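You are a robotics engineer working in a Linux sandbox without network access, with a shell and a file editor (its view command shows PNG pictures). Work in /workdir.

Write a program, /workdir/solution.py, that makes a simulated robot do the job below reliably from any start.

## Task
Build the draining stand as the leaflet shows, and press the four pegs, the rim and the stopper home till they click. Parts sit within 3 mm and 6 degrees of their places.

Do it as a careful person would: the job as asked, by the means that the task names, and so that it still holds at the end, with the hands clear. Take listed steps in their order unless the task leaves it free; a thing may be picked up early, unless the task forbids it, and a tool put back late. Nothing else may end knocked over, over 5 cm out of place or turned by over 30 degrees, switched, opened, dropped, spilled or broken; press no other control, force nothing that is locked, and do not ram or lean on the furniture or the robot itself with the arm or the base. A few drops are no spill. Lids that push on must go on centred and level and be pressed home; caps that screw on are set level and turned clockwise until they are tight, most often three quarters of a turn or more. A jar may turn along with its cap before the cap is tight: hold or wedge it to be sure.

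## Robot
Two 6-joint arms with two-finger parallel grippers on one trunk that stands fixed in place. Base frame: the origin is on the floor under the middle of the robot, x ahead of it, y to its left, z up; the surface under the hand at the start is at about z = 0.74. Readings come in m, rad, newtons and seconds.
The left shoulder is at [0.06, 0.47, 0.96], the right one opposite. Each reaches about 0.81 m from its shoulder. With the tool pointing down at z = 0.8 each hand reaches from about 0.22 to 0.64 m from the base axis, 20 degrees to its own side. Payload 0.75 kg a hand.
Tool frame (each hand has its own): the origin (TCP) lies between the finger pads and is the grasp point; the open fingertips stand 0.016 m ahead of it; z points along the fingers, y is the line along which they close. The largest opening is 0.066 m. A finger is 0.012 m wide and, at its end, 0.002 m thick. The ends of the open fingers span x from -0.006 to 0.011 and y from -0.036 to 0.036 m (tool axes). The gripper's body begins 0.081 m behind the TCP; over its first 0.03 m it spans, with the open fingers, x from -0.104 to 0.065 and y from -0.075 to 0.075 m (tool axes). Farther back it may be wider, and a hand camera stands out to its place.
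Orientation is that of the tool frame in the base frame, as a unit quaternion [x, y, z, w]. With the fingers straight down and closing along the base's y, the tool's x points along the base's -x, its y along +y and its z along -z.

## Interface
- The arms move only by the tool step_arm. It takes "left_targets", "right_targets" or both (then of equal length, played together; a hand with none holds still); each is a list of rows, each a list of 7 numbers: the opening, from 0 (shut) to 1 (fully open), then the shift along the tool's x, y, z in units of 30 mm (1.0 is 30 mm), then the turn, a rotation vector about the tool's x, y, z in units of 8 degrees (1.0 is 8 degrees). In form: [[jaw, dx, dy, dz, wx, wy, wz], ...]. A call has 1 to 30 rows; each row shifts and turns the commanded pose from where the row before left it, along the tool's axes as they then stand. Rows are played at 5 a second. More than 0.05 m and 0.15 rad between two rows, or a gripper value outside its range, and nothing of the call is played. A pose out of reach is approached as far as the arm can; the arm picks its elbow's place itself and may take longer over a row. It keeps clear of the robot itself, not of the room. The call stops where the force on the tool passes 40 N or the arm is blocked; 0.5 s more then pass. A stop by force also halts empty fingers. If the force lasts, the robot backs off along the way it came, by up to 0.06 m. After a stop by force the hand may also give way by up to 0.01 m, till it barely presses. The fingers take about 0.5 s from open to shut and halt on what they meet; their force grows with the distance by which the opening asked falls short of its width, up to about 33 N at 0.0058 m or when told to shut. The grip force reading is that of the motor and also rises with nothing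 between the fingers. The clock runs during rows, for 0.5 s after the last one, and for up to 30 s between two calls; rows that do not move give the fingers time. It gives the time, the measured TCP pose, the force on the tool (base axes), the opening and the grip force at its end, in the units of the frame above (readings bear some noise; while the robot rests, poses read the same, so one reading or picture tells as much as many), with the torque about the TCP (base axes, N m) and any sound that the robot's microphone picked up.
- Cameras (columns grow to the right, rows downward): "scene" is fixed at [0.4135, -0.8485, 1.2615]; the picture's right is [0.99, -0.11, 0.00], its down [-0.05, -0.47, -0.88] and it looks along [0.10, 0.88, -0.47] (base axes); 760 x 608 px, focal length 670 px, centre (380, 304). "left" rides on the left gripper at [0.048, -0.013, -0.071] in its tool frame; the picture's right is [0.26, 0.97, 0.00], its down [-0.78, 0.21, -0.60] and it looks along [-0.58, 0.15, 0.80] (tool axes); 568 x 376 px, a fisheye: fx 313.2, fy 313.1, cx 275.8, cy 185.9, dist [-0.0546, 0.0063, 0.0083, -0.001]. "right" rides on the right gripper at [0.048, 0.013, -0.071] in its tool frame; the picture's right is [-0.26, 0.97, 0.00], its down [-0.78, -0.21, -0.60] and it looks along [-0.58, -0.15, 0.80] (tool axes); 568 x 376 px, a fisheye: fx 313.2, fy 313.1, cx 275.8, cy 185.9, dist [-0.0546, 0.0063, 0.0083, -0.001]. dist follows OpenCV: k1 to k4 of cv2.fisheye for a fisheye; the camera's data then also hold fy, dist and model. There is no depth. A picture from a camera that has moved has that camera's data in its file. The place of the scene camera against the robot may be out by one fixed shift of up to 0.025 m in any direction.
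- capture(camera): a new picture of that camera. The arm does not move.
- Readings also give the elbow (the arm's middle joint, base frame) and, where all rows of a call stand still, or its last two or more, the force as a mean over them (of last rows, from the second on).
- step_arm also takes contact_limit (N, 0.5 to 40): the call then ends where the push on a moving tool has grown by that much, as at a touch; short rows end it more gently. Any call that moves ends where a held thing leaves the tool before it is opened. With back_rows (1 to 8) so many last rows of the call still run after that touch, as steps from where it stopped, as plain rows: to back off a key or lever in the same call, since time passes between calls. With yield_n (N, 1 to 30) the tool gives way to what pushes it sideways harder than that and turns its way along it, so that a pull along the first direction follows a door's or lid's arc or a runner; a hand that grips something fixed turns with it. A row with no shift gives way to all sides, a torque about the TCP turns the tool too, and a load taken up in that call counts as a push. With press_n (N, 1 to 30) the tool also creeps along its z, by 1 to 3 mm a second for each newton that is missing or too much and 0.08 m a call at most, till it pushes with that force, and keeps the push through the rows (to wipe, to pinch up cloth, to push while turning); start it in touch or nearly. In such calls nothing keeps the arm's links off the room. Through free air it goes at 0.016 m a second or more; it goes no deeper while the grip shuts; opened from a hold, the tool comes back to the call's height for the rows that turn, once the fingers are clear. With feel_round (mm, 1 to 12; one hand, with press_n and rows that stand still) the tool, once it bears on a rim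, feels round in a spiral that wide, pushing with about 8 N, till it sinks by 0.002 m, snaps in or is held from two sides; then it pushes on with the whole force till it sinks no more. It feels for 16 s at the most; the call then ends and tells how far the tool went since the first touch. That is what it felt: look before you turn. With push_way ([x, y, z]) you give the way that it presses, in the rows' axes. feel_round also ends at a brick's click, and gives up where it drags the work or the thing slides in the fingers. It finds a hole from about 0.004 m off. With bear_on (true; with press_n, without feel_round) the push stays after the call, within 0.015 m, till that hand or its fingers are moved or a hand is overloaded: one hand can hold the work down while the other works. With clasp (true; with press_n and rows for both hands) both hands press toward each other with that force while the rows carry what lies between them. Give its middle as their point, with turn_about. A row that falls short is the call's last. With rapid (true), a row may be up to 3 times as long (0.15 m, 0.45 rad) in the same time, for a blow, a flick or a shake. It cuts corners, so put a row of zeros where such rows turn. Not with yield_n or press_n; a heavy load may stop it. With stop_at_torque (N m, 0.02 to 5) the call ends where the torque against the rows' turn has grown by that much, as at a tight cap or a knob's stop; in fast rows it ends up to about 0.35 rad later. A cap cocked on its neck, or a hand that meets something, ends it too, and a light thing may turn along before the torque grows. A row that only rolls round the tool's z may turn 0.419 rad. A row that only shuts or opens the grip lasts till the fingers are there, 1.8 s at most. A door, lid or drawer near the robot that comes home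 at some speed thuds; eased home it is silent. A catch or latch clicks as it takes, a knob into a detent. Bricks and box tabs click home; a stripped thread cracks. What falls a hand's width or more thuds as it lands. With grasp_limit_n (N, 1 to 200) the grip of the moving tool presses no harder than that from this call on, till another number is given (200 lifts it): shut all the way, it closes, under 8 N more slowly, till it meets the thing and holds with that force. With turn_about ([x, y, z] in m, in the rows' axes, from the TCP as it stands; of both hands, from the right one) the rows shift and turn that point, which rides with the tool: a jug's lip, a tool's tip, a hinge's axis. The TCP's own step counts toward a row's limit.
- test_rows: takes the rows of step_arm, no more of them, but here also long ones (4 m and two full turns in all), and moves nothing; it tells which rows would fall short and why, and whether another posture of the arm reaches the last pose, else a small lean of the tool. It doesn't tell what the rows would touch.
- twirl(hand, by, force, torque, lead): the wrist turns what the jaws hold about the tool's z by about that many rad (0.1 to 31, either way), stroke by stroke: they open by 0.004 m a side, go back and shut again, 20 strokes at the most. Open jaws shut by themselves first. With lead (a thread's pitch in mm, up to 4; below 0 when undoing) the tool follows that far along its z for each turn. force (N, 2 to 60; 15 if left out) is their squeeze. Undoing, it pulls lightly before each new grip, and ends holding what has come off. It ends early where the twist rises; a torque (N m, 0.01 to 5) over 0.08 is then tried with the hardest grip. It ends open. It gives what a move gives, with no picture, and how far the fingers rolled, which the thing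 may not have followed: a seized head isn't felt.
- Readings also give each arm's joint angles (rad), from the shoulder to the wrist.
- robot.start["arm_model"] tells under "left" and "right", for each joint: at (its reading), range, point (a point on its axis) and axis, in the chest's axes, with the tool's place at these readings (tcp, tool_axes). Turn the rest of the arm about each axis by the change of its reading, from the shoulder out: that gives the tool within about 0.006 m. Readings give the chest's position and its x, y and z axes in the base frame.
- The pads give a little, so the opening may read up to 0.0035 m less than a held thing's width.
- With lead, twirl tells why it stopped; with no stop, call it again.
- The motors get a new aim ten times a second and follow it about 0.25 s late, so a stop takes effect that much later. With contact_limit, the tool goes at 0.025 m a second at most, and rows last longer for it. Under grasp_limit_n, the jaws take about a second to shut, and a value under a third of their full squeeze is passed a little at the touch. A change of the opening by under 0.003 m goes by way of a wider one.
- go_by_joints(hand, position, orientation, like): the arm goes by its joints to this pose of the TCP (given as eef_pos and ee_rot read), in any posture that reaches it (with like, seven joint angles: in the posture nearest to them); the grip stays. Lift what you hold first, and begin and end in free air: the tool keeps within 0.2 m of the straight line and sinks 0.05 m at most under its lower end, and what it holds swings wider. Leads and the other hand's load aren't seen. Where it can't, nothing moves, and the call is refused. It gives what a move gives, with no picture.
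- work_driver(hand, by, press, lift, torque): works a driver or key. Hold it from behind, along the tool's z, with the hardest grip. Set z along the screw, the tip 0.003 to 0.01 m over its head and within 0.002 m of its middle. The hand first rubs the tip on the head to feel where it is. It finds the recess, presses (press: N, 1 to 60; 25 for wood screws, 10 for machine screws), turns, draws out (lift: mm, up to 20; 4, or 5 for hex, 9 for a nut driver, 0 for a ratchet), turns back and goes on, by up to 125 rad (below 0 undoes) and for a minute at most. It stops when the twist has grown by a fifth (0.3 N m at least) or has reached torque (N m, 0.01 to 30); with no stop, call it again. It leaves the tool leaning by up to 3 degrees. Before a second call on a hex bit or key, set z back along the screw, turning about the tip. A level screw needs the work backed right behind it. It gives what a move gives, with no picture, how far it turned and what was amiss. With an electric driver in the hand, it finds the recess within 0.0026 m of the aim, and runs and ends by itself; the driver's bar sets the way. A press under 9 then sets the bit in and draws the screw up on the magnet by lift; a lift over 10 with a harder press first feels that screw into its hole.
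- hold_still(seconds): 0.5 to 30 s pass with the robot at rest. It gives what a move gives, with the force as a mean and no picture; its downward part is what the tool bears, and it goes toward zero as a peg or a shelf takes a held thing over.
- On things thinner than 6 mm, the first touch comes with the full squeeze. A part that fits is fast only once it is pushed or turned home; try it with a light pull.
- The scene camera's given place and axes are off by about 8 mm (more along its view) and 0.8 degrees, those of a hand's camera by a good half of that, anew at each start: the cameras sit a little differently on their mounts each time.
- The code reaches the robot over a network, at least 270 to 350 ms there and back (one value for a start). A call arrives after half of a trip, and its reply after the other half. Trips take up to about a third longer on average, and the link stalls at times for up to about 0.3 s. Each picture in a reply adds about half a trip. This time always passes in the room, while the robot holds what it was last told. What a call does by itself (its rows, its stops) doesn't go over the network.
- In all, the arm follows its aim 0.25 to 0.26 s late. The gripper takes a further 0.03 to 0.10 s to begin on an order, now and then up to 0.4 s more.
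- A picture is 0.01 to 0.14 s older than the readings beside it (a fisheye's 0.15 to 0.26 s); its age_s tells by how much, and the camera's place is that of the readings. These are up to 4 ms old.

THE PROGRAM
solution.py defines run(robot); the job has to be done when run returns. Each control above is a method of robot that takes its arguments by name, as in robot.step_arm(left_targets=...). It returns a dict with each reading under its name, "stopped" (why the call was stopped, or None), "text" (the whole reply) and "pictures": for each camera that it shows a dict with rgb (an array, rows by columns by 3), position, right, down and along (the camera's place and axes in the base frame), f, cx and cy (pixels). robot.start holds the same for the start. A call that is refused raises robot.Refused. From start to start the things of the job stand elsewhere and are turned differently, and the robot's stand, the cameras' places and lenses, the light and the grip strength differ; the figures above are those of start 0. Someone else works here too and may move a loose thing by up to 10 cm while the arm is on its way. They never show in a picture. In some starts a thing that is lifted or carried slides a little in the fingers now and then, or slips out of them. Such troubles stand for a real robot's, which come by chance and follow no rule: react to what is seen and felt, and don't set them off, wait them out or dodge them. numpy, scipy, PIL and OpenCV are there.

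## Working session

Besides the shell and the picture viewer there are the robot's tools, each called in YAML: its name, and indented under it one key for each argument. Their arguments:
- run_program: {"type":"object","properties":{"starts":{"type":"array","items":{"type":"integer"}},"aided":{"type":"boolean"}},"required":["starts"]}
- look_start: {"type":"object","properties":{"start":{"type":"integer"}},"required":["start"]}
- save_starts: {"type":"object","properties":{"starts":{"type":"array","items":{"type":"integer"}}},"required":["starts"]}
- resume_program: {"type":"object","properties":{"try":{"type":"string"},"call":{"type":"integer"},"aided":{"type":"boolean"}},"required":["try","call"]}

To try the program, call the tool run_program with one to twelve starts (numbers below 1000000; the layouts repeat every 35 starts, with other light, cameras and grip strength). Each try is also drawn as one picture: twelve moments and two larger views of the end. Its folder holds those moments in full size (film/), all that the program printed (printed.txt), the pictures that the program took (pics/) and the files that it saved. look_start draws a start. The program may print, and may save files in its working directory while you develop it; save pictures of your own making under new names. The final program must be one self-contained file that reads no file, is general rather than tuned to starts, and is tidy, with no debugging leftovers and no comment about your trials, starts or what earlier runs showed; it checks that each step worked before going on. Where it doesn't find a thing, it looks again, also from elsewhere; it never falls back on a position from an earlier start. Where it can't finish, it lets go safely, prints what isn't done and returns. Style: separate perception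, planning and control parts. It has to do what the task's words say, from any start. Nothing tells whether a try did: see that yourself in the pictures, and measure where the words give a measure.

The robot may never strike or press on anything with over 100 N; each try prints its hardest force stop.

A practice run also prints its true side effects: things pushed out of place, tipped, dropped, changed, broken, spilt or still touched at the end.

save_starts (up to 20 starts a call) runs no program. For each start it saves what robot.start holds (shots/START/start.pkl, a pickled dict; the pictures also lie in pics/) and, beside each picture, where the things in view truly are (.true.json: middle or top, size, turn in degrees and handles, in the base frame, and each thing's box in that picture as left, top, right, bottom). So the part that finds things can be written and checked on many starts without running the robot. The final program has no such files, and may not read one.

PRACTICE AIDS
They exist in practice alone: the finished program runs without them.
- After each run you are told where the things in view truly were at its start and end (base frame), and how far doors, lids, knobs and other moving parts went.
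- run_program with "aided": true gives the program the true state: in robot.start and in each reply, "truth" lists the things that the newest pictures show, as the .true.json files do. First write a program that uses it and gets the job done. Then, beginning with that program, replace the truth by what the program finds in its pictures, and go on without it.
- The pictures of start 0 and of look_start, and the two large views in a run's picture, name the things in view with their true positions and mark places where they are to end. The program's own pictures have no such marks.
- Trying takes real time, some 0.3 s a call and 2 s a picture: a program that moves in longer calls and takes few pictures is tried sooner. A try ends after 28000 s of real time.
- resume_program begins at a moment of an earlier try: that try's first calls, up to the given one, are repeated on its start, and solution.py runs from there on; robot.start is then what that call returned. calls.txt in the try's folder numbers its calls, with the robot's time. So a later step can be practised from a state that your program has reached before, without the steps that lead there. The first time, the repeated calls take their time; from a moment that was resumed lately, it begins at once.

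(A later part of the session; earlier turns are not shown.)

```bash
cd /workdir && cat src/h_finding.py src/i_planning.py
```

```text
from g_scene import *  # DEV
# ======================================================================================
# Perception, part 4: finding the kit with arms that are not yet calibrated, and finding loose things.
# ======================================================================================


def lying_flat(shift, yaw, rise=0.1 * MM, tilt=0.05 * DEG):
    """The covariance of a thing that rests on a level surface."""
    return scatter((shift, shift, rise), (tilt, tilt, yaw))


def lock_on_mat(scene, view):
    """Corrects a rough belief by laying the mat, less the base, over the blue of a picture."""
    scene.enter(view)
    picture, mat = view.picture, scene.mat
    pixels = np.mgrid[4:picture.width:7, 4:picture.height:7].reshape(2, -1).T
    blue, *others = (picture.colours[colour][pixels[:, 1], pixels[:, 0]] for colour in (BLUE, WOOD, BROWN, GREEN, BLACK))
    usable = picture.open_at(pixels) & (np.max(others, axis=0) < 0.3) & (picture.sights(pixels)[:, 2] < -0.35)
    blue, sights, eye = blue[usable], picture.sights(pixels[usable]), picture.pose[:3, 3]
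    base_place = inverse(mat.pose) @ scene.base.pose

    def expected(place, width):
        start, ways = carry(inverse(place), eye), sights @ place[:3, :3]

        def outside(shape, frame, z):
            points = carry(inverse(frame), start + ways * ((z - start[2]) / ways[:, 2])[:, None])
            return (np.abs(points[:, :2]) - shape.high[:2]).max(axis=1)

        inside = np.min([-outside(MAT.shape, np.eye(4), 0)] + [outside(BASE.shape, base_place, z) for z in (0, 17 * MM)], axis=0)
        return 0.5 + 0.5 * np.tanh(inside / width)

    rows, place = scene.against_camera(view, mat), mat.pose
    stiffness = np.linalg.inv(scene.belief.spread(rows) + FIT_NOISE)
    for width in np.repeat([40, 25, 15, 9, 5], 5) * MM:
        now = expected(place, width)
        slope = np.stack([(expected(nudged(place, 1e-5 * step), width) - now) / 1e-5 for step in np.eye(6)], axis=1)
        information = 0.3 * slope.T @ slope
        place = nudged(place, np.linalg.solve(information + stiffness, 0.3 * slope.T @ (blue - now) - stiffness @ difference(place, mat.pose)))
    moved = difference(place, mat.pose)
    scene.belief.learn(rows, information, (information + stiffness) @ moved, scatter(3 * MM, 0.4 * DEG))


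def orient_base(scene, views):
    """Tells which way round the base lies, from its cup, spout and studs."""
    base, scores = scene.base, []
    for half_turn in (np.eye(4), flat_pose(0, 0, 0, np.pi)):
        fits = [align(view.picture, base.shape, base.pose @ half_turn, scatter(2 * MM, 0.5 * DEG), scene.bodies(base)) for view in views]
        scores.append(sum(fit.found for fit in fits if fit))
    if scores[1] > scores[0]:
        base.unknown.value = base.pose @ flat_pose(0, 0, 0, np.pi)


def lay_out_kit(scene):
    """Expects the holders on the mat, and the hoops and pegs in them."""
    for holder, place, slots, parts in ((scene.hoop_holder, HOOP_HOLDER_PLACE, HOOP_SLOTS, scene.hoops),
                                        (scene.peg_holder, PEG_HOLDER_PLACE, PEG_SLOTS, scene.pegs)):
        holder.expect(scene.mat.pose @ place, lying_flat(5 * MM, 1.5 * DEG), scene.mat)
        for part, slot in zip(parts, slots):
            part.expect(holder.pose @ slot, part.play(lying_flat(0.5 * MM, 0.7 * DEG, 0.3 * MM, 1.2 * DEG), place=holder.pose @ slot), holder)
            part.rests_on = holder


def balance(scene, arm, views):
    """Finds a camera's colour cast from the tints of the mat, the base and the holders."""
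    swatches = ((scene.mat, (-0.225, 0.21), range(-140, 141, 40), range(-380, 381, 40), 0),
                (scene.base, (0, 0), (-100, -50, 0, 50), (-40, -20, 35), FLOOR),
                (scene.peg_holder, (0.09, -0.215), (-17, 17), (-45, 0, 45), 22),
                (scene.hoop_holder, (0.11, -0.28), (-44, 44), (-72, -36, 0, 36, 72), 22))
    casts = [[] for _ in swatches]
    for view in views:
        scene.enter(view)
        tints = view.picture.tints()
        for found, (thing, tint, xs, ys, z) in zip(casts, swatches):
            pixels = view.picture.project(carry(thing.pose, np.array(list(itertools.product(xs, ys, [z]))) * MM))
            column, row = np.rint(pixels[view.picture.open_at(pixels)]).astype(int).T
            found += list(tints[row, column] - tint)
    arm.cast = np.mean([np.median(found, axis=0) for found in casts if len(found) > 10] or [(0, 0)], axis=0).clip(-0.1, 0.1)
    for view in views:
        view.picture.colours = view.picture.classify(arm.cast)


def calibrate(scene, views):
    """Finds the errors of both arms and the fixed part of the kit from the survey's views; tells how well they agree."""
    for arm in scene.arms:
        scene.fit_mount(arm, [view for view in views if view.arm is arm])
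    scene.mat.expect(MAT_PLACE, lying_flat(60 * MM, 3 * DEG))
    scene.base.expect(MAT_PLACE @ BASE_PLACE, lying_flat(12 * MM, 3 * DEG), scene.mat)
    for _ in range(2):
        for arm in scene.arms:
            arm.distrust()
        scene.mat.expect(scene.mat.pose, lying_flat(60 * MM, 3 * DEG))
        scene.base.expect(scene.mat.pose @ BASE_PLACE, lying_flat(12 * MM, 3 * DEG), scene.mat)
        for view in views:
            lock_on_mat(scene, view)
    lay_out_kit(scene)
    for arm in scene.arms:
        balance(scene, arm, [view for view in views if view.arm is arm])
    for view in views:
        scene.observe(view)
    orient_base(scene, views)
    scene.base.loosen(lying_flat(2 * MM, 0.5 * DEG))
    for view in views:
        scene.observe(view)
    fits = [fit for view in views for fit in view.fits.values() if fit]
    return sum(fit.found for fit in fits) / max(sum(fit.found / max(fit.agreement, 0.01) for fit in fits), 1)


CELL = 4 * MM
WORK_AREA = (-0.19, 0.37, -0.62, 0.62)      # the table top round the middle of the mat: x from, to, y from, to
VIEW_NOISE = scatter(0.6 * MM, 0.3 * DEG)


class FloorMap:
    """Where, seen from above, several views agree on a colour that no known thing accounts for."""

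    def __init__(self, scene, views, height, by_spots):
        x0, x1, y0, y1 = WORK_AREA + np.repeat(scene.mat.pose[:2, 3], 2)
        self.cells = np.stack(np.meshgrid(np.arange(x0, x1, CELL), np.arange(y0, y1, CELL), [0.0], indexing="ij"), axis=-1)[:, :, 0]
        self.cells[..., 2] = scene.level(self.cells) + height
        points, self.sightings = self.cells.reshape(-1, 3), []
        for view in views:
            picture, eye = view.picture, view.picture.pose[:3, 3]
            pixels = picture.project(points + (22 * MM * unit((eye - points) * (1, 1, 0.3)) if by_spots else 0))
            shown = np.flatnonzero(picture.open_at(pixels) & (unit(points - eye)[:, 2] < -0.3))
            beyond = points[shown] + (points[shown] - eye) * (height / (eye[2] - points[shown, 2]))[:, None]
            for shape, place in scene.bodies(scene.mat, None if by_spots else scene.base) + [(EASEL, scene.mat.pose)]:
                clear = ~shape.hides(carry(inverse(place), eye), carry(inverse(place), beyond), 3 * MM)
                shown, beyond = shown[clear], beyond[clear]
            weight = np.zeros(len(points))
            weight[shown] = np.linalg.norm(points[shown] - eye, axis=1) ** -3
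            self.sightings.append((view, pixels.reshape(self.cells.shape[:2] + (2,)), weight.reshape(self.cells.shape[:2])))

    def evidence(self, colour):
        total, count = 0, 1e-9
        for view, pixels, weight in self.sightings:
            image = np.minimum(5 * view.blobs.map(STEEL, 4), 1) if colour == STEEL else view.picture.colours[colour]
            total, count = total + weight * sample(image, pixels), count + weight
        return np.where(count > 0.1, total / (count + 8) - 0.3, -0.25).astype(np.float32)


def resting(shape, rotation, x, y, level):
    """The pose in which a thing, so turned, rests on a level with its middle over a point."""
    middle = rotation @ shape.middle
    return pose((x - middle[0], y - middle[1], level - (shape.skin @ rotation[2]).min()), rotation)


def footprint(shape, rotation):
    flat = (shape.skin - shape.middle) @ rotation[:2].T / CELL
    half = int(shape.size / CELL) + 3
    image = np.zeros((2 * half + 1,) * 2, np.uint8)
    cv2.fillConvexPoly(image, cv2.convexHull(np.rint(flat[:, ::-1] + half).astype(np.int32)), 1)
    return image.astype(np.float32)


def guesses(scene, kind, views):
    """Poses in which a loose thing of a kind may lie, with the covariance of each."""
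    found = []
    for rest in kind.rests:
        height = np.ptp(kind.shape.skin @ rest[2])
        floor = FloorMap(scene, views, 0.6 * height, kind is SLEEVE)
        evidence = floor.evidence(kind.colour)
        upright = abs(rest[2, 2]) > 0.9
        period = np.pi if upright or kind in (SLEEVE,) else 2 * np.pi
        yaws = [0.0] if kind.round and upright else np.arange(0, period, 7.5 * DEG if kind.shape.size > 0.06 else 30 * DEG)
        prints = [footprint(kind.shape, turn(EZ * yaw) @ rest) for yaw in yaws]
        scores = np.array([cv2.filter2D(evidence, -1, p, borderType=cv2.BORDER_CONSTANT) / p.sum() for p in prints])
        for _ in range(3):
            _, i, k = np.unravel_index(np.argmax(scores), scores.shape)
            order = np.argsort(-scores[:, i, k])[:1 if kind.shape.size > 0.06 else None]
            for n in order if scores[:, i, k].max() > -0.2 else ():
                x, y = floor.cells[i, k, :2]
                found.append((scores[n, i, k], turn(EZ * yaws[n]) @ rest, x, y))
            near = np.linalg.norm(floor.cells[..., :2] - floor.cells[i, k, :2], axis=-1) < 0.03
            scores[:, near | (cv2.warpAffine(prints[order[0]], np.array([[1., 0, k - len(prints[0]) // 2], [0, 1, i - len(prints[0]) // 2]]), near.shape[::-1]) > 0)] = -1
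    best = max((score for score, *_ in found), default=0)
    return [guess for score, rotation, x, y in found if score + 0.3 > 0.6 * (best + 0.3) for guess in supports(scene, kind, rotation, x, y)]


def supports(scene, kind, rotation, x, y):
    """How a thing may rest over a point: flat on the mat or the table, or leaning on the mat's edge."""
    shape = kind.shape
    levels = scene.level(carry(resting(shape, rotation, x, y, 0), shape.skin))
    on_mat = np.mean(levels > TABLE_TOP)
    shift, yaw = (9 * MM, 12 * DEG) if kind is SLEEVE else (4 * MM, 4 * DEG if shape.size > 0.06 else 12 * DEG)
    flat = [level for level, possible in ((MAT_TOP, on_mat > 0.3), (TABLE_TOP, on_mat < 0.2)) if possible]
    options = [(resting(shape, rotation, x, y, level), lying_flat(shift, yaw, 0.2 * MM, 0.2 * DEG), 1.0) for level in flat]
    if 0 < on_mat < 0.75:
        local = carry(inverse(scene.mat.pose), (x, y, 0))
        axis = int(np.argmax(np.abs(local[:2]) - MAT.shape.high[:2]))
        hinge = np.cross(EZ, scene.mat.pose[:3, axis] * np.sign(local[axis]))
        reach = np.ptp(shape.skin @ rotation.T @ np.cross(hinge, EZ))
        for share in (0.95, 0.5):
            tilt = np.arctan2(MAT_TOP - TABLE_TOP, share * reach)
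            place = resting(shape, turn(hinge * tilt) @ rotation, x, y, TABLE_TOP)
            options.append((place, lying_flat(shift, yaw, 1.5 * MM, 0.3 * tilt), 0.9))
    return options


def trial(scene, thing, place, covariance, views):
    """Fits a guess to several views in turn: the pose that comes of it and the share of its edges that are found."""
    others, covariance = scene.bodies(thing), thing.play(covariance, place=place) + thing.spin(place, 7 * DEG)
    for view in views[:3]:
        fit = align(view.picture, thing.shape, place, covariance + FIT_NOISE, others, view.blobs)
        if fit and fit.agreement > 0.25:
            softened = np.linalg.solve(np.eye(6) + fit.information @ VIEW_NOISE, fit.information)
            place, covariance = fit.pose, np.linalg.inv(np.linalg.inv(covariance + FIT_NOISE) + 0.3 * softened)
    fits = [fit for fit in (refine(view.picture, thing.shape, place, place, VIEW_NOISE, others, (3, 2)) for view in views) if fit]
    return place, sum(fit.agreement * fit.share for fit in fits) / (sum(fit.share for fit in fits) + 0.15)


def best_views(scene, thing, place, views, count):
    def worth(view):
        return shown_edges(view.picture, thing.shape, place, scene.bodies(thing))[1] / norm(view.picture.pose[:3, 3] - place[:3, 3])
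    return sorted(views, key=worth, reverse=True)[:count]


def find_loose(scene, thing, views):
    """Looks for a thing anywhere on the table in some views; tells whether it was found."""
    thing.lose()
    best = (0.0, None, None)
    for place, covariance, liking in guesses(scene, thing.kind, views):
        chosen = best_views(scene, thing, place, views, 4)
        fitted, agreement = trial(scene, thing, place, covariance, chosen)
        hook('trial', scene, thing, place, fitted, agreement * liking, chosen)  # DEV
        if agreement * liking > best[0]:
            best = (agreement * liking, fitted, covariance)
    score, place, covariance = best
    if score > 0.4:
        thing.expect(place, thing.play(np.minimum(covariance, scatter(2 * MM, 3 * DEG)), place=place) + thing.spin(place, 2 * DEG), scene.mat)
    hook('found', scene, thing, score)  # DEV
    return thing.found
from h_finding import *  # DEV
# ======================================================================================
# Planning, part 1: room to move, and ways through it.
# ======================================================================================

FAR = 40 * MM               # clearances are not told beyond this
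TRAVEL_ROOM = 22 * MM       # kept on the way, save near its ends
MAX_SPAN = 0.598            # from the shoulder to the wrist

FINGER_POINTS = np.vstack([Hull(hull).surface(spacing * MM) for hull, spacing in zip(finger_hulls(0)[::2], (7, 13, 14))])
BODY_POINTS = {side: np.vstack([Hull(hull).surface(17 * MM) for hull in body_hulls(side)]) for side in (1, -1)}


def gripper_points(arm, gap):
    """Points on the gripper in the tool's frame, and the room that each needs: none at the fingertips."""
    finger = FINGER_POINTS + (0, gap / 2, 0)
    points = np.vstack([finger, finger * (1, -1, 1), BODY_POINTS[arm.side]])
    return points, 7 * MM * ramp(-points[:, 2], 0, 80 * MM)


def arm_body(arm, joints=None):
    """An arm as an obstacle: shapes with their poses."""
    elbow, wrist, tool = arm.links(arm.joints if joints is None else joints)
    line = np.vstack([np.linspace(wrist, elbow, 10), np.linspace(elbow, arm.chain.shoulder, 10)])
    return [(gripper_shape(arm.side, round(arm.gap, 2)), tool), (Shape([], [Beads(line / MM, 48)]), np.eye(4))]


@lru_cache(maxsize=None)
def gripper_shape(side, gap):
    return Shape([], [Hull(hull) for hull in finger_hulls(gap) + body_hulls(side)])


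def within_limits(arm, joints):
    """Which postures lie inside the joints' ranges, with the elbow and the wrist still bent."""
    low, high = arm.chain.limits.T + [[0.04], [-0.04]]
    span = np.linalg.norm(arm.chain.links(np.nan_to_num(joints))[1] - arm.chain.shoulder, axis=-1)
    return np.all((joints > low) & (joints < high), axis=-1) & (joints[..., 4] > 0.2) & (span < MAX_SPAN)


def strain(arm, joints):
    """How awkward postures are: 0 in the middle of the reach, about 1 at its ends."""
    span = np.linalg.norm(arm.chain.links(joints)[1] - arm.chain.shoulder, axis=-1)
    return ramp(span, 0.55, MAX_SPAN) ** 2 + ramp(-joints[..., 4], -0.6, -0.2) ** 2 \
        + ramp(np.abs(joints[..., 5]), 2.4, 3.0) ** 2 + ramp(np.abs(joints[..., 3]), 1.2, 2.4) ** 2 + ramp(joints[..., 4], 1.9, 2.2)


class Room:
    """How far an arm stays from everything else. With load, what it holds counts as part of it."""

    def __init__(self, scene, arm, gap=None, ignore=(), load=True, alone=False):
        self.arm, held = arm, scene.held(arm)
        self.points, self.radii = gripper_points(arm, arm.gap if gap is None else gap)
        if held and load:
            skin = carry(held.unknown.value, held.shape.skin)
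            self.points, self.radii = np.vstack([self.points, skin]), np.r_[self.radii, np.zeros(len(skin))]
        self.obstacles = scene.bodies(held, *ignore) + ([] if alone else arm_body(scene.other(arm)))
        if scene.mat.found:
            self.obstacles.append((EASEL, scene.mat.pose))
        self.floor = TABLE_TOP if scene.surveyed else TABLE_TOP + 0.125

    def clearance(self, joints):
        """The clearance at each of many postures."""
        elbow, wrist, tools = self.arm.links(joints)
        forearm = wrist[:, None] + np.linspace(0, 1, 8)[:, None] * (elbow - wrist)[:, None]
        points = np.concatenate([self.points @ np.swapaxes(tools[:, :3, :3], 1, 2) + tools[:, None, :3, 3], forearm], axis=1)
        radii = np.broadcast_to(np.r_[self.radii, np.full(8, 45 * MM)], points.shape[:2]).ravel()
        flat = points.reshape(-1, 3)
        gaps = np.minimum(flat[:, 2] - self.floor, np.maximum(flat[:, 0] - 0.2, flat[:, 2] - 0.88)) - radii
        for shape, place in self.obstacles:
            middle, half = carry(place, shape.middle), np.abs(place[:3, :3]) @ (shape.high - shape.middle) + FAR + 10 * MM
            near = np.flatnonzero(np.abs(flat[:, 2] - middle[2]) < half[2])
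            near = near[(np.abs(flat[near, 1] - middle[1]) < half[1]) & (np.abs(flat[near, 0] - middle[0]) < half[0])]
            if len(near):
                gaps[near] = np.minimum(gaps[near], shape.distance(carry(inverse(place), flat[near])) - radii[near])
        return np.minimum(gaps.reshape(len(joints), -1).min(axis=1), FAR)


def sweep_length(arm, a, b):
    """About how far the fastest point of the gripper travels between postures."""
    first, second = arm.chain.forward(a), arm.chain.forward(b)
    twist = np.linalg.norm(first[..., :3, :3] - second[..., :3, :3], axis=(-2, -1)) / np.sqrt(2)
    return np.linalg.norm(first[..., :3, 3] - second[..., :3, 3], axis=-1) + 0.11 * twist


def joint_line(arm, a, b, spacing):
    rough = np.linspace(a, b, 9)
    return np.linspace(a, b, int(sweep_length(arm, rough[:-1], rough[1:]).sum() / spacing) + 2)


def straight_line(arm, start, goal, spacing):
    """The postures along a straight way between two poses of the tool."""
    step = difference(goal, start)
    count = int((norm(step[:3]) + 0.11 * norm(step[3:])) / spacing) + 1
    return arm.solve(np.array([nudged(start, step * t) for t in np.arange(1, count + 1) / count]))


def raised(arm, joints, height):
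    """A posture with the tool higher up, drawn toward the shoulder if need be; None if there is none."""
    wrist, tool = arm.links(joints)[1:]
    inward = unit((arm.chain.shoulder - wrist) * (1, 1, 0))
    options = arm.solve(shifted(tool, height * EZ + np.outer(np.arange(0, 0.5, 0.05) * height, inward)))
    fine = within_limits(arm, options) & (np.abs(options - joints).max(axis=1) < 1.2)
    return options[np.argmax(fine)] if fine.any() else None


def route(room, goal):
    """Legs through free air from the arm's posture to another, each as postures and clearances; None if there is no way."""
    arm, start = room.arm, room.arm.joints
    ends = np.array([start, goal])
    at_ends = np.minimum(room.clearance(ends), TRAVEL_ROOM)
    legs = {}

    def leg(a, b):
        key = (a.tobytes(), b.tobytes())
        if key not in legs:
            line = joint_line(arm, a, b, 14 * MM)
            need = np.min([at_end + 0.25 * np.maximum(sweep_length(arm, line, end) - 20 * MM, 0) for end, at_end in zip(ends, at_ends)], axis=0)
            room_left = room.clearance(line)
            legs[key] = (line, room_left) if np.all(room_left > np.minimum(need, TRAVEL_ROOM) - 2.5 * MM) else None
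        return legs[key]

    def through(*postures):
        found = []
        for a, b in zip(postures, postures[1:]):
            if norm(a - b) > 1e-6:
                found.append(leg(a, b))
                if found[-1] is None:
                    return None
        return found

    ups, downs = ([end] + [q for q in (raised(arm, end, h) for h in (0.05, 0.1, 0.16)) if q is not None] for end in ends)
    pairs = sorted(itertools.product(range(len(ups)), range(len(downs))), key=sum)
    for i, k in pairs:
        found = through(start, ups[i], downs[k], goal)
        if found is not None:
            return found
    random = np.random.default_rng(0)
    for attempt in range(60):
        i, k = random.integers(len(ups)), random.integers(len(downs))
        via = ups[i] + random.uniform(0, 1, 6) * (downs[k] - ups[i]) + random.normal(0, 0.1 + attempt / 150, 6) - (0, 0.35, -0.25, 0, 0, 0)
        found = through(start, ups[i], via, downs[k], goal) if within_limits(arm, via) else None
        if found is not None:
            return found
    return None


# ======================================================================================
# Planning, part 2: where to look from.
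# ======================================================================================


def looking(arm, eye, target):
    """The posture that puts the hand's camera at one point with another in the clear upper part of its picture."""
    along = unit(np.subtract(target, eye))
    right = unit(np.cross(EZ, along))
    camera = pose(eye, np.c_[right, np.cross(along, right), along] @ turn(-EX * 8 * DEG))
    return arm.solve(camera @ inverse(arm.mount.value))


def seen_from(scene, arm, joints, points, own=()):
    """Which of some points the hand's camera would see at a posture; own are the things that they lie on."""
    camera = arm.tool(joints) @ arm.mount.value
    eye = camera[:3, 3]
    shown = arm.lens.open_at(arm.lens.pixels(carry(inverse(camera), points)), 20)
    for shape, place in scene.bodies(scene.mat, *own) + arm_body(scene.other(arm)):
        if shown.any():
            back = inverse(place)
            shown[shown] = ~shape.hides(carry(back, eye), carry(back, points[shown] + 3 * MM * unit(eye - points[shown])), 0)
    return shown


def view_worth(scene, arm, joints, points, own, beside):
    """How much a posture's view tells about some points; best from near by, and across the line of sight from beside."""
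    way = points.mean(axis=0) - (arm.tool(joints) @ arm.mount.value)[:3, 3]
    worth = seen_from(scene, arm, joints, points, own).mean() ** 1.5 * min(0.15 / norm(way), 1)
    worth *= 1 - 0.5 * ramp(-unit(way)[2], 0.7, 1.0) - 0.5 * ramp(unit(way)[2], -0.3, -0.1)
    for eye in beside:
        worth *= 0.35 + 0.65 * ramp(angle_between(way, points.mean(axis=0) - eye), 0.1, 0.9)
    return worth


def vantage(scene, arm, points, own=(), beside=(), keep_off=(), seed=0):
    """A free posture from which the hand's camera sees some points well, with its worth; keep_off are further obstacles."""
    random, count = np.random.default_rng(seed), 4000
    lean = np.c_[random.normal(0, 0.55, (count, 2)), np.zeros(count)]
    axes = Rotation.from_rotvec(lean).as_matrix() @ about_z(random.uniform(-np.pi, np.pi, count)) @ UPTURNED @ arm.mount.value[:3, :3]
    ways = unit(np.c_[random.uniform(-0.35, 0.35, count), random.uniform(-0.4, 0.05, count), np.ones(count)])
    distances = random.uniform(0.13, 0.34, count)
    sights = np.einsum("nij,nj->ni", axes, ways)
    joints = arm.solve(pose(points.mean(axis=0) - distances[:, None] * sights, axes) @ inverse(arm.mount.value))
    fine = within_limits(arm, joints) & (sights[:, 2] < -0.2)
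    joints, distances = joints[fine], distances[fine]
    effort = 1 + 0.08 * np.abs(joints - arm.joints).max(axis=1) + 0.1 * strain(arm, joints)
    room = Room(scene, arm)
    room.obstacles += list(keep_off)
    best, order, tried = (None, 0.0, 0.0), np.argsort(distances * effort), 0
    for batch in np.array_split(order, len(order) // 40 + 1):
        if tried > 45 or not len(batch):
            break
        for k in batch[room.clearance(joints[batch]) > 25 * MM]:
            worth = view_worth(scene, arm, joints[k], points, own, beside)
            tried += 1
            if worth / effort[k] > best[2]:
                best = (joints[k], worth, worth / effort[k])
    return best[:2]
```

```bash
cd /workdir && cat src/j_grasping.py src/k_control.py
```

```text
from i_planning import *  # DEV
# ======================================================================================
# Planning, part 3: how to grip a thing so that it can be both picked up and put in its place.
# ======================================================================================

DOWNWARD = turn(EY * np.pi)
PAD_X = 4 * MM              # the middle of the fingertips in the tool's x
HOVER = 45 * MM
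LEANS = np.arange(-170, 181, 10) * DEG


@dataclass
class Grasp:
    """A pose of the tool in a thing's frame, and the opening with which the fingers come to it."""
    arm: Arm
    hold: Hold
    tool: np.ndarray
    gap: float
    cost: float = 0.0

    @property
    def width(self):
        return self.hold.width * MM


def spins(kind):
    """The turns about its axis after which a part fits as well as before."""
    count = 24 if kind.round else kind.folds
    return pose(rotation=about_z(np.arange(count) * 2 * np.pi / count))


def ends(kind):
    """The ways up in which a part fits: the sleeve's ends are alike."""
    return [np.eye(4)] + [pose(EZ * kind.shape.high[2], UPTURNED)] * (kind is SLEEVE)


def gripping(hold, lean, half_turns=0):
    point = pose(np.array(hold.point) * MM, about_z(hold.facing + half_turns * np.pi) @ about_y(lean) @ DOWNWARD)
    return point @ pose((-PAD_X, 0, hold.depth * MM - FINGER_END))


def openings(hold):
    return [min((hold.width + spare) * MM, OPENING) for spare in (17, 9)]


def awkwardness(arm, tools, rise):
    """The cost of the postures at poses of the tool and straight above them; infinite where out of reach."""
    low, high = arm.solve(tools), arm.solve(shifted(tools, rise * EZ))
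    fine = within_limits(arm, low) & within_limits(arm, high) & (tools[..., 2, 2] < -0.15) & (np.abs(high - low).max(axis=-1) < 0.7)
    lean = np.arccos(np.clip(-tools[..., 2, 2], -1, 1))
    return np.where(fine, strain(arm, np.nan_to_num(low)) + 0.3 * strain(arm, np.nan_to_num(high)) + 0.8 * lean ** 2, np.inf)


def tightness(room, tools, rise):
    """The cost of having little room at poses of the tool and on the way up from them; infinite with none."""
    ladder = shifted(tools[:, None], np.outer([0, 0.3, 1], rise * EZ))
    gaps = room.clearance(room.arm.solve(ladder).reshape(-1, 6)).reshape(-1, 3)
    return np.where(gaps.min(axis=1) > 0.8 * MM, 0.5 * ramp(-gaps[:, 0], -4 * MM, 0) + 0.5 * ramp(-gaps[:, 1], -5 * MM, 0), np.inf)


def cheapest(room, tools, costs, rise):
    """The index and the whole cost of the best among poses of the tool."""
    best = (None, np.inf)
    order = np.argsort(costs)[:np.isfinite(costs).sum()]
    for batch in np.array_split(order, len(order) // 4 + 1):
        if not len(batch) or costs[batch[0]] > best[1] - 0.3:
            break
        total = costs[batch] + tightness(room, tools[batch], rise)
        if total.min() < best[1]:
            best = (batch[np.argmin(total)], total.min())
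    return best


def release_gap(width):
    return min(width + 8 * MM, OPENING)


def choose_grasp(scene, arm, thing, places, source=None, holds=None, beat=np.inf):
    """The best grasp of a thing, at its pose or at source, with which it can be put at one of some places; None if there is none."""
    kind, source, families = thing.kind, thing.pose if source is None else source, []
    turns = spins(kind)
    for end, hold in itertools.product(ends(kind), holds or kind.holds):
        for lean, half_turns in itertools.product(LEANS, range(2 if kind is BASE else 1)):
            tool = gripping(hold, lean, half_turns)
            picks = source @ end @ turns @ tool
            if picks[:, 2, 2].min() < -0.15:
                puts = (places[:, None] @ turns @ tool).reshape(-1, 4, 4) if len(places) else picks
                costs = awkwardness(arm, picks, HOVER), awkwardness(arm, puts, HOVER + kind.entry * MM)
                families.append((hold.cost + costs[0].min() + costs[1].min(), hold, picks, puts, costs))
    best, rooms = None, {}

    def room(gap, putting):
        if (gap, putting) not in rooms:
            rooms[gap, putting] = Room(scene, arm, gap, scene.stand() if putting and kind is BASE else (thing,), alone=True)
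            rooms[gap, putting].obstacles += [] if putting else [(thing.shape, source)]
        return rooms[gap, putting]

    for least, hold, picks, puts, costs in sorted(families, key=lambda family: family[0]):
        if least >= (best.cost - 0.4 if best else beat):
            break
        put_cost = cheapest(room(release_gap(hold.width * MM), True), puts, costs[1], HOVER)[1] if len(places) else 0
        for narrow, gap in enumerate(openings(hold) if np.isfinite(put_cost) else ()):
            k, pick_cost = cheapest(room(gap, False), picks, costs[0], HOVER)
            cost = hold.cost + pick_cost + put_cost + 0.3 * narrow
            if cost < (best.cost if best else beat):
                best = Grasp(arm, hold, inverse(source) @ picks[k], gap, cost)
    return best


def choose_placing(scene, thing, places, width):
    """Of the places for a held thing and their like turns, the one that its arm can best put it at; None if there is none."""
    arm, kind = thing.holder, thing.kind
    options = np.concatenate([(places[:, None] @ spins(kind) @ end).reshape(-1, 4, 4) for end in ends(kind)])
    tools = options @ inverse(thing.unknown.value)
    costs = awkwardness(arm, tools, HOVER + kind.entry * MM) + 0.05 * np.nan_to_num(np.abs(arm.solve(tools) - arm.joints).max(axis=1))
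    k, _ = cheapest(Room(scene, arm, release_gap(width), load=False, alone=True), tools, costs, HOVER)
    return None if k is None else options[k]


def best_grasp(scene, thing, places, source=None, holds=None, beat=np.inf):
    """The same with whichever arm does it better."""
    best, at = None, (thing.pose if source is None else source)[:3, 3]
    for arm in sorted(scene.arms, key=lambda each: norm(each.chain.shoulder - at)):
        best = choose_grasp(scene, arm, thing, places, source, holds, best.cost - 0.3 if best else beat) or best
    return best


# ======================================================================================
# Planning, part 4: where the base should stand for a step, and where things can be put aside.
# ======================================================================================


def gap_between(shape, place, bodies):
    """The distance of a thing from the nearest of some others."""
    points, gaps = carry(place, shape.skin[::2]), [1.0]
    for other, other_place in bodies:
        if norm(carry(other_place, other.middle) - carry(place, shape.middle)) < other.size + shape.size + 0.06:
            gaps.append(other.distance(carry(inverse(other_place), points)).min())
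    return min(gaps)


def lane(scene, shift):
    """The room that the base sweeps on its way, as an obstacle."""
    half = BASE.shape.high[:2] + np.abs(shift @ scene.base.pose[:3, :2]) / 2
    return Shape([], [Block(*half / MM, 0, 100)]), shifted(scene.base.pose, shift / 2)


def seat_effort(arm, kind, places):
    """How awkward it is at best to put a part at each of some places, with nothing in the way."""
    tools = np.array([gripping(hold, lean) for hold in kind.holds for lean in LEANS if abs(lean) < 1.1])
    extra = np.repeat([hold.cost for hold in kind.holds], len(tools) // len(kind.holds))
    options = places[:, None, None] @ spins(kind)[::2 if kind.round else 1, None] @ tools
    return (awkwardness(arm, options, HOVER + kind.entry * MM) + extra).min(axis=(1, 2)).clip(max=6)


def choose_shift(scene, steps):
    """By how much the base is best slid toward the robot and then sideways for some steps: (arms, kind, seat) each."""
    base, mat = scene.base, scene.mat
    local = carry(inverse(mat.pose) @ base.pose, corners(*BASE.shape.high[:2] / MM, 0, 0) * MM)
    slack = max(local[:, 0].min() + MAT.shape.high[0] - 4 * MM, 0)
    forwards = [0.0] + [way for way in (0.5 * slack, slack) if way > 0.025]
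    shifts = np.array([(-x, y, 0) for x in forwards for y in (0, -0.04, 0.04, -0.07, 0.07, -0.1, 0.1, -0.13)])
    efforts = [np.min([seat_effort(arm, kind, shifted(base.pose @ place, shifts)) for arm in arms], axis=0) for arms, kind, place in steps]
    costs = np.max(efforts, axis=0) + 0.5 * np.mean(efforts, axis=0) + 0.8 * np.count_nonzero(shifts, axis=1)
    fixed = [scene.hoop_holder, scene.peg_holder]
    for k, shift in enumerate(shifts[1:], 1):
        for thing in scene.known(mat, *scene.stand()):
            if gap_between(thing.shape, thing.pose, [lane(scene, shift)]) < 5 * MM:
                costs[k] += np.inf if thing in fixed else 0.5
    return shifts[np.argmin(costs)]


def free_spots(scene, thing, rotations, keep_out):
    """Poses in which a thing would rest flat and clear of all else, the handiest first."""
    shape, mat = thing.shape, scene.mat.pose
    bodies = scene.bodies(thing, scene.mat) + [(EASEL, mat), lane(scene, np.zeros(3))]
    options = []
    for x, y in itertools.product(np.arange(-0.14, 0.25, 0.025), np.arange(-0.5, 0.53, 0.025)):
        at = carry(mat, (x, y, 0))
        reach = min(norm((at - arm.chain.shoulder)[:2]) for arm in scene.arms)
        options.append((4 * max(reach - 0.45, 0) + norm(at - thing.middle) + 0.6 * norm(at - scene.base.middle), at))
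    for _, at in sorted(options, key=lambda option: option[0]):
        if min(other.distance(carry(inverse(place), at[None] + 10 * MM * EZ))[0] for other, place in bodies) < 30 * MM:
            continue
        for rotation in rotations:
            place = resting(shape, rotation, at[0], at[1], scene.level(at))
            outline = carry(place, corners(*(shape.high - shape.middle)[:2] / MM + 6, 0, shape.high[2] / MM) * MM)
            around = (outline[:, None] + corners(20, 20, 0, 0) * MM * (scene.level(at) < MAT_TOP)).reshape(-1, 3)
            on_table = carry(inverse(mat), outline)[:, 0].min() > -MAT.shape.high[0] - 5 * MM
            if on_table and np.ptp(scene.level(around)) == 0 and gap_between(shape, place, bodies) > 24 * MM \
                    and gap_between(shape, place, keep_out) > 15 * MM:
                yield place


def plan_staging(scene, thing, keep_out=(), onward=None):
    """A grasp and a free spot for a thing; with onward, a spot from which it can be taken on to that place."""
    kind, rotation = thing.kind, thing.pose[:3, :3]
    rests = [UPRIGHT] * (kind not in (HOOP, PEG)) + [rest for rest in kind.rests if abs(rest[2] @ rotation[2]) > 0.8 or abs(rest[2, 2] - rotation[2, 2]) < 0.3]
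    best = (np.inf, None, None)
    for number, rest in enumerate(rests[:1] + [rest for rest in rests[1:] if rest is not UPRIGHT]):
        yaws = [0] if kind.round and abs(rest[2, 2]) > 0.9 else np.arange(0, 180 if rest is UPRIGHT else 360, 30) * DEG
        for place in itertools.islice(free_spots(scene, thing, [turn(EZ * yaw) @ rest for yaw in yaws], keep_out), 0, 90, 3):
            first = best_grasp(scene, thing, place[None], beat=best[0] - 0.2)
            second = first and (best_grasp(scene, thing, onward[None], place, beat=best[0] - first.cost) if onward is not None else first)
            if second and first.cost + second.cost + 0.2 * number < best[0]:
                best = (first.cost + second.cost + 0.2 * number, first, place)
    return best
from j_grasping import *  # DEV
# ======================================================================================
# Control, part 1: moving a soft arm with friction to where it is truly wanted.
# ======================================================================================

STIFFNESS = np.array([60, 110, 165, 15, 37, 10.0])      # N m per rad
JITTER = scatter(0.35 * MM, 2.5e-3)                     # of the motors' aim
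ROW_SHIFT, ROW_TURN = 0.03, 8 * DEG                     # the units of a row
MAX_SHIFT, MAX_TURN, MAX_ROWS = 0.047, 0.14, 30


class Setback(Exception):
    """A step did not go as planned."""


class Trail:
    """A Kalman filter over how far each joint trails its aim, and over the error with which that aim is reckoned here.

    The rows of its terms are friction, more friction under load, sag under load, and what changes from place to place.
    """

    USUAL = np.array([(2.5, 10, 4.5, 1, 2.3, 1), (0, 16, 2, 0, 0, 0), (0, -34, -4, 0, -5, 0), (0, 0, 0, 0, 0, 0)]) * 1e-3
    SPREAD = np.array([(1.2, 3, 2, 0.7, 1, 0.7), (0, 3, 1, 0, 0, 0), (0, 8, 6, 8, 6, 0), (1, 2, 1.5, 1.2, 1.2, 1.2)]) * 1e-3
    LOCAL, AIM = slice(18, 24), slice(24, 30)

    def __init__(self, arm):
        self.arm, self.terms = arm, self.USUAL.copy()
        self.covariance = np.diag(np.r_[self.SPREAD.ravel() ** 2, np.zeros(6)])
        self.doubt_aim(8 * MM, 12e-3)

    def doubt_aim(self, shift, angle):
        self.covariance[self.AIM], self.covariance[:, self.AIM] = 0, 0
        to_origin = lever(self.arm.tool()[:3, 3], np.zeros(3))
        self.covariance[self.AIM, self.AIM] = to_origin @ scatter(shift, angle) @ to_origin.T

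    def factors(self, joints, heading):
        load = self.arm.loads(joints)
        return np.stack(np.broadcast_arrays(heading, heading * np.abs(load), load, 1), axis=-2)

    def lead(self, joints, heading):
        """By how much the aims must lead postures whose joints head one way (1), the other (-1) or nowhere (0)."""
        return np.sum(self.factors(joints, heading) * self.terms, axis=-2)

    def wander(self, travel):
        keep = np.exp(-travel / SLACK_RANGE)
        self.terms[3] *= keep
        self.covariance[self.LOCAL] *= keep
        self.covariance[:, self.LOCAL] *= keep
        self.covariance[self.LOCAL, self.LOCAL] += np.diag(self.SPREAD[3] ** 2) * (1 - keep ** 2)

    def learn(self, aim, heading):
        """Learns from where the joints came to rest behind an aim; returns the motion that corrects the reckoned aim."""
        joints, chain, moved = self.arm.joints, self.arm.chain, np.abs(heading) > 0.99
        to_joints = np.linalg.inv(chain.jacobian(joints))
        rows = np.hstack([*map(np.diag, self.factors(joints, heading)), to_joints @ lever(np.zeros(3), chain.forward(joints)[:3, 3])])[moved]
        noise = (to_joints @ JITTER @ to_joints.T + 1e-6 * np.eye(6))[moved][:, moved]
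        excess, spread = (aim - joints - self.lead(joints, heading))[moved], rows @ self.covariance @ rows.T
        oddness = excess @ np.linalg.solve(spread + noise, excess) / max(len(excess), 1)
        gain = self.covariance @ rows.T @ np.linalg.inv(spread + noise * (1 + (oddness / 3) ** 2))
        change = gain @ excess
        self.covariance -= gain @ rows @ self.covariance
        self.terms += change[:24].reshape(4, 6)
        if oddness > 5:
            self.covariance[self.AIM, self.AIM] *= 2
        hook('trail', self, oddness, chain.jacobian(joints) @ (aim - joints - self.lead(joints, heading)))  # DEV
        return nudged(np.eye(4), -change[self.AIM])


class Hand:
    """Drives one arm, and keeps track of the aim that the robot holds for it."""

    def __init__(self, robot, scene, arm):
        self.robot, self.scene, self.arm = robot, scene, arm
        self.aim, self.jaw, self.trail = arm.told_tool(robot.start), 1.0, Trail(arm)
        self.reply, self.clicks = robot.start, 0

    def read(self, reply):
        self.reply = reply
        self.clicks += any(line.startswith("heard") and ("snap" in line or "click" in line) for line in reply["text"].splitlines())
        if 'heard' in reply: hook('say', f'   heard {reply["heard"]}')  # DEV
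        for arm in self.scene.arms:
            arm.move_to(arm.chain.backward(arm.told_tool(reply)))
            arm.gap = float(reply[arm.name + "_finger_gap"])

    def rows_to(self, aims, jaws):
        rows, last = [], self.aim
        for aim, jaw in zip(aims, jaws):
            step = difference(aim, last)
            count = int(max(norm(step[:3]) / MAX_SHIFT, norm(step[3:]) / MAX_TURN)) + 1
            for between in [nudged(last, step * k / count) for k in range(1, count + 1)]:
                local = inverse(last) @ between
                rows.append(([float(jaw), *map(float, local[:3, 3] / ROW_SHIFT), *map(float, turn_of(local[:3, :3]) / ROW_TURN)], between))
                last = between
        return rows

    def play(self, aims, jaws):
        """Sends aims, as the robot reckons poses, one to a row."""
        rows = self.rows_to(aims, jaws)
        for first in range(0, len(rows), MAX_ROWS):
            chunk = rows[first:first + MAX_ROWS]
            try:
                self.read(self.robot.step_arm(**{self.arm.name + "_targets": [row for row, _ in chunk]}))
            except self.robot.Refused as refusal:
                raise Setback(f"a move of the {self.arm.name} arm was refused: {refusal}") from None
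            self.aim, self.jaw = chunk[-1][1], chunk[-1][0][0]
            if self.reply["stopped"]:
                self.guess_aim()
                raise Setback(f"the {self.arm.name} arm was {self.reply['stopped']}")

    def guess_aim(self):
        """After a stop the aim is only known from the load on the motors."""
        name, chain, joints = self.arm.name, self.arm.chain, self.arm.joints
        torques = chain.jacobian(joints).T @ np.r_[self.reply[name + "_contact_force"], self.reply[name + "_torque"]]
        self.aim = chain.forward(joints + self.trail.lead(joints, 0) - torques / STIFFNESS)
        self.trail.doubt_aim(5 * MM, 10e-3)

    def follow(self, postures, gap=None, push=None, last_gap=None):
        """Goes through postures, leading each joint by its friction.

        It ends with the motors relaxed or, given a push (N), bearing down with about that.
        """
        chain, trail, start = self.arm.chain, self.trail, self.arm.joints
        trail.wander(norm(postures[-1] - start))
        heading = np.clip(np.diff(np.vstack([start, postures]), axis=0) / 0.6e-3, -1, 1)
        aims = postures + trail.lead(postures, heading)
        if push is None:
            ending = [aims[-1], aims[-1], postures[-1] + trail.lead(postures[-1], heading[-1] * (0.3, 0.3, 0.3, 1, 1, 1))]
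        else:
            jacobian = chain.jacobian(postures[-1])
            sinking = np.clip(np.linalg.solve(jacobian, np.r_[-EZ, 0, 0, 0]) / 0.4, -1, 1)
            edge = postures[-1] + trail.lead(postures[-1], sinking)
            ending = [edge - share * push * jacobian[2] / STIFFNESS for share in (0.6, 1, 1)]
        jaw = self.jaw if gap is None else gap / OPENING
        self.play(chain.forward(np.vstack([aims, ending])), [jaw] * (len(aims) + 1) + [jaw if last_gap is None else last_gap / OPENING] * 2)
        if push is None:
            self.aim = trail.learn(aims[-1], heading[-1]) @ self.aim

    def travel(self, goal, gap=None):
        """Goes through free air to a posture, slowly where there is little room."""
        legs = route(Room(self.scene, self.arm, max(self.arm.gap, gap or 0)), goal)
        if legs is None:
            raise Setback(f"the {self.arm.name} arm has no free way")
        postures = []
        for line, clearance in legs:
            pace = np.clip(1.3 * np.minimum(clearance[:-1], clearance[1:]), 12 * MM, 45 * MM)
            steps = np.maximum(sweep_length(self.arm, line[:-1], line[1:]) / pace, np.abs(np.diff(line, axis=0)).max(axis=1) / 0.13)
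            clock = np.r_[0, np.cumsum(steps)]
            ticks = np.linspace(0, clock[-1], int(clock[-1]) + 2)[1:]
            ticks = np.r_[ticks[:-1], clock[-1] - 0.2 * ticks[0], clock[-1]]
            postures.append(np.array([np.interp(ticks, clock, column) for column in line.T]).T)
        if postures:
            self.follow(np.vstack(postures), gap)

    def glide(self, goal, spacing=12 * MM, **options):
        """Takes the tool straight to a true pose."""
        postures = straight_line(self.arm, self.arm.tool(), goal, spacing)
        if np.isnan(postures).any() or np.abs(np.diff(np.vstack([self.arm.joints, postures]), axis=0)).max() > 0.5:
            raise Setback(f"the {self.arm.name} arm cannot reach along a straight way")
        self.follow(postures, **options)

    def settle(self, goal, tolerance, point=np.zeros(3), tries=3, **options):
        """Glides to a true pose, and corrects until a point that rides on the tool is near enough to its place."""
        for _ in range(tries):
            self.glide(goal, 9 * MM, **options)
            miss = carry(self.arm.tool(), point) - carry(goal, point)
            hook('say', f'   settle {miss.reshape(-1) * 1e3}')  # DEV
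            if np.linalg.norm(miss * (1, 1, 0.6), axis=-1).max() < tolerance:
                break
        return miss

    def rise(self, height, **options):
        """Goes straight up, or as nearly so as the arm reaches."""
        goal = raised(self.arm, self.arm.joints, height)
        if goal is None:
            raise Setback(f"the {self.arm.name} arm cannot rise")
        self.glide(self.arm.tool(goal), 9 * MM, **options)

    def shut(self):
        self.play([self.aim] * 2, [0, 0])

    def open(self, gap):
        """Takes the load off the motors where the hand is, and then opens the fingers."""
        aim = self.arm.chain.forward(self.arm.joints + self.trail.lead(self.arm.joints, 0))
        self.play([aim] * 4, [self.jaw] * 2 + [gap / OPENING] * 2)

    def snap(self):
        """A view from where the hand is."""
        return self.scene.view(self.arm, self.robot.capture(camera=self.arm.name)["pictures"][self.arm.name])
```

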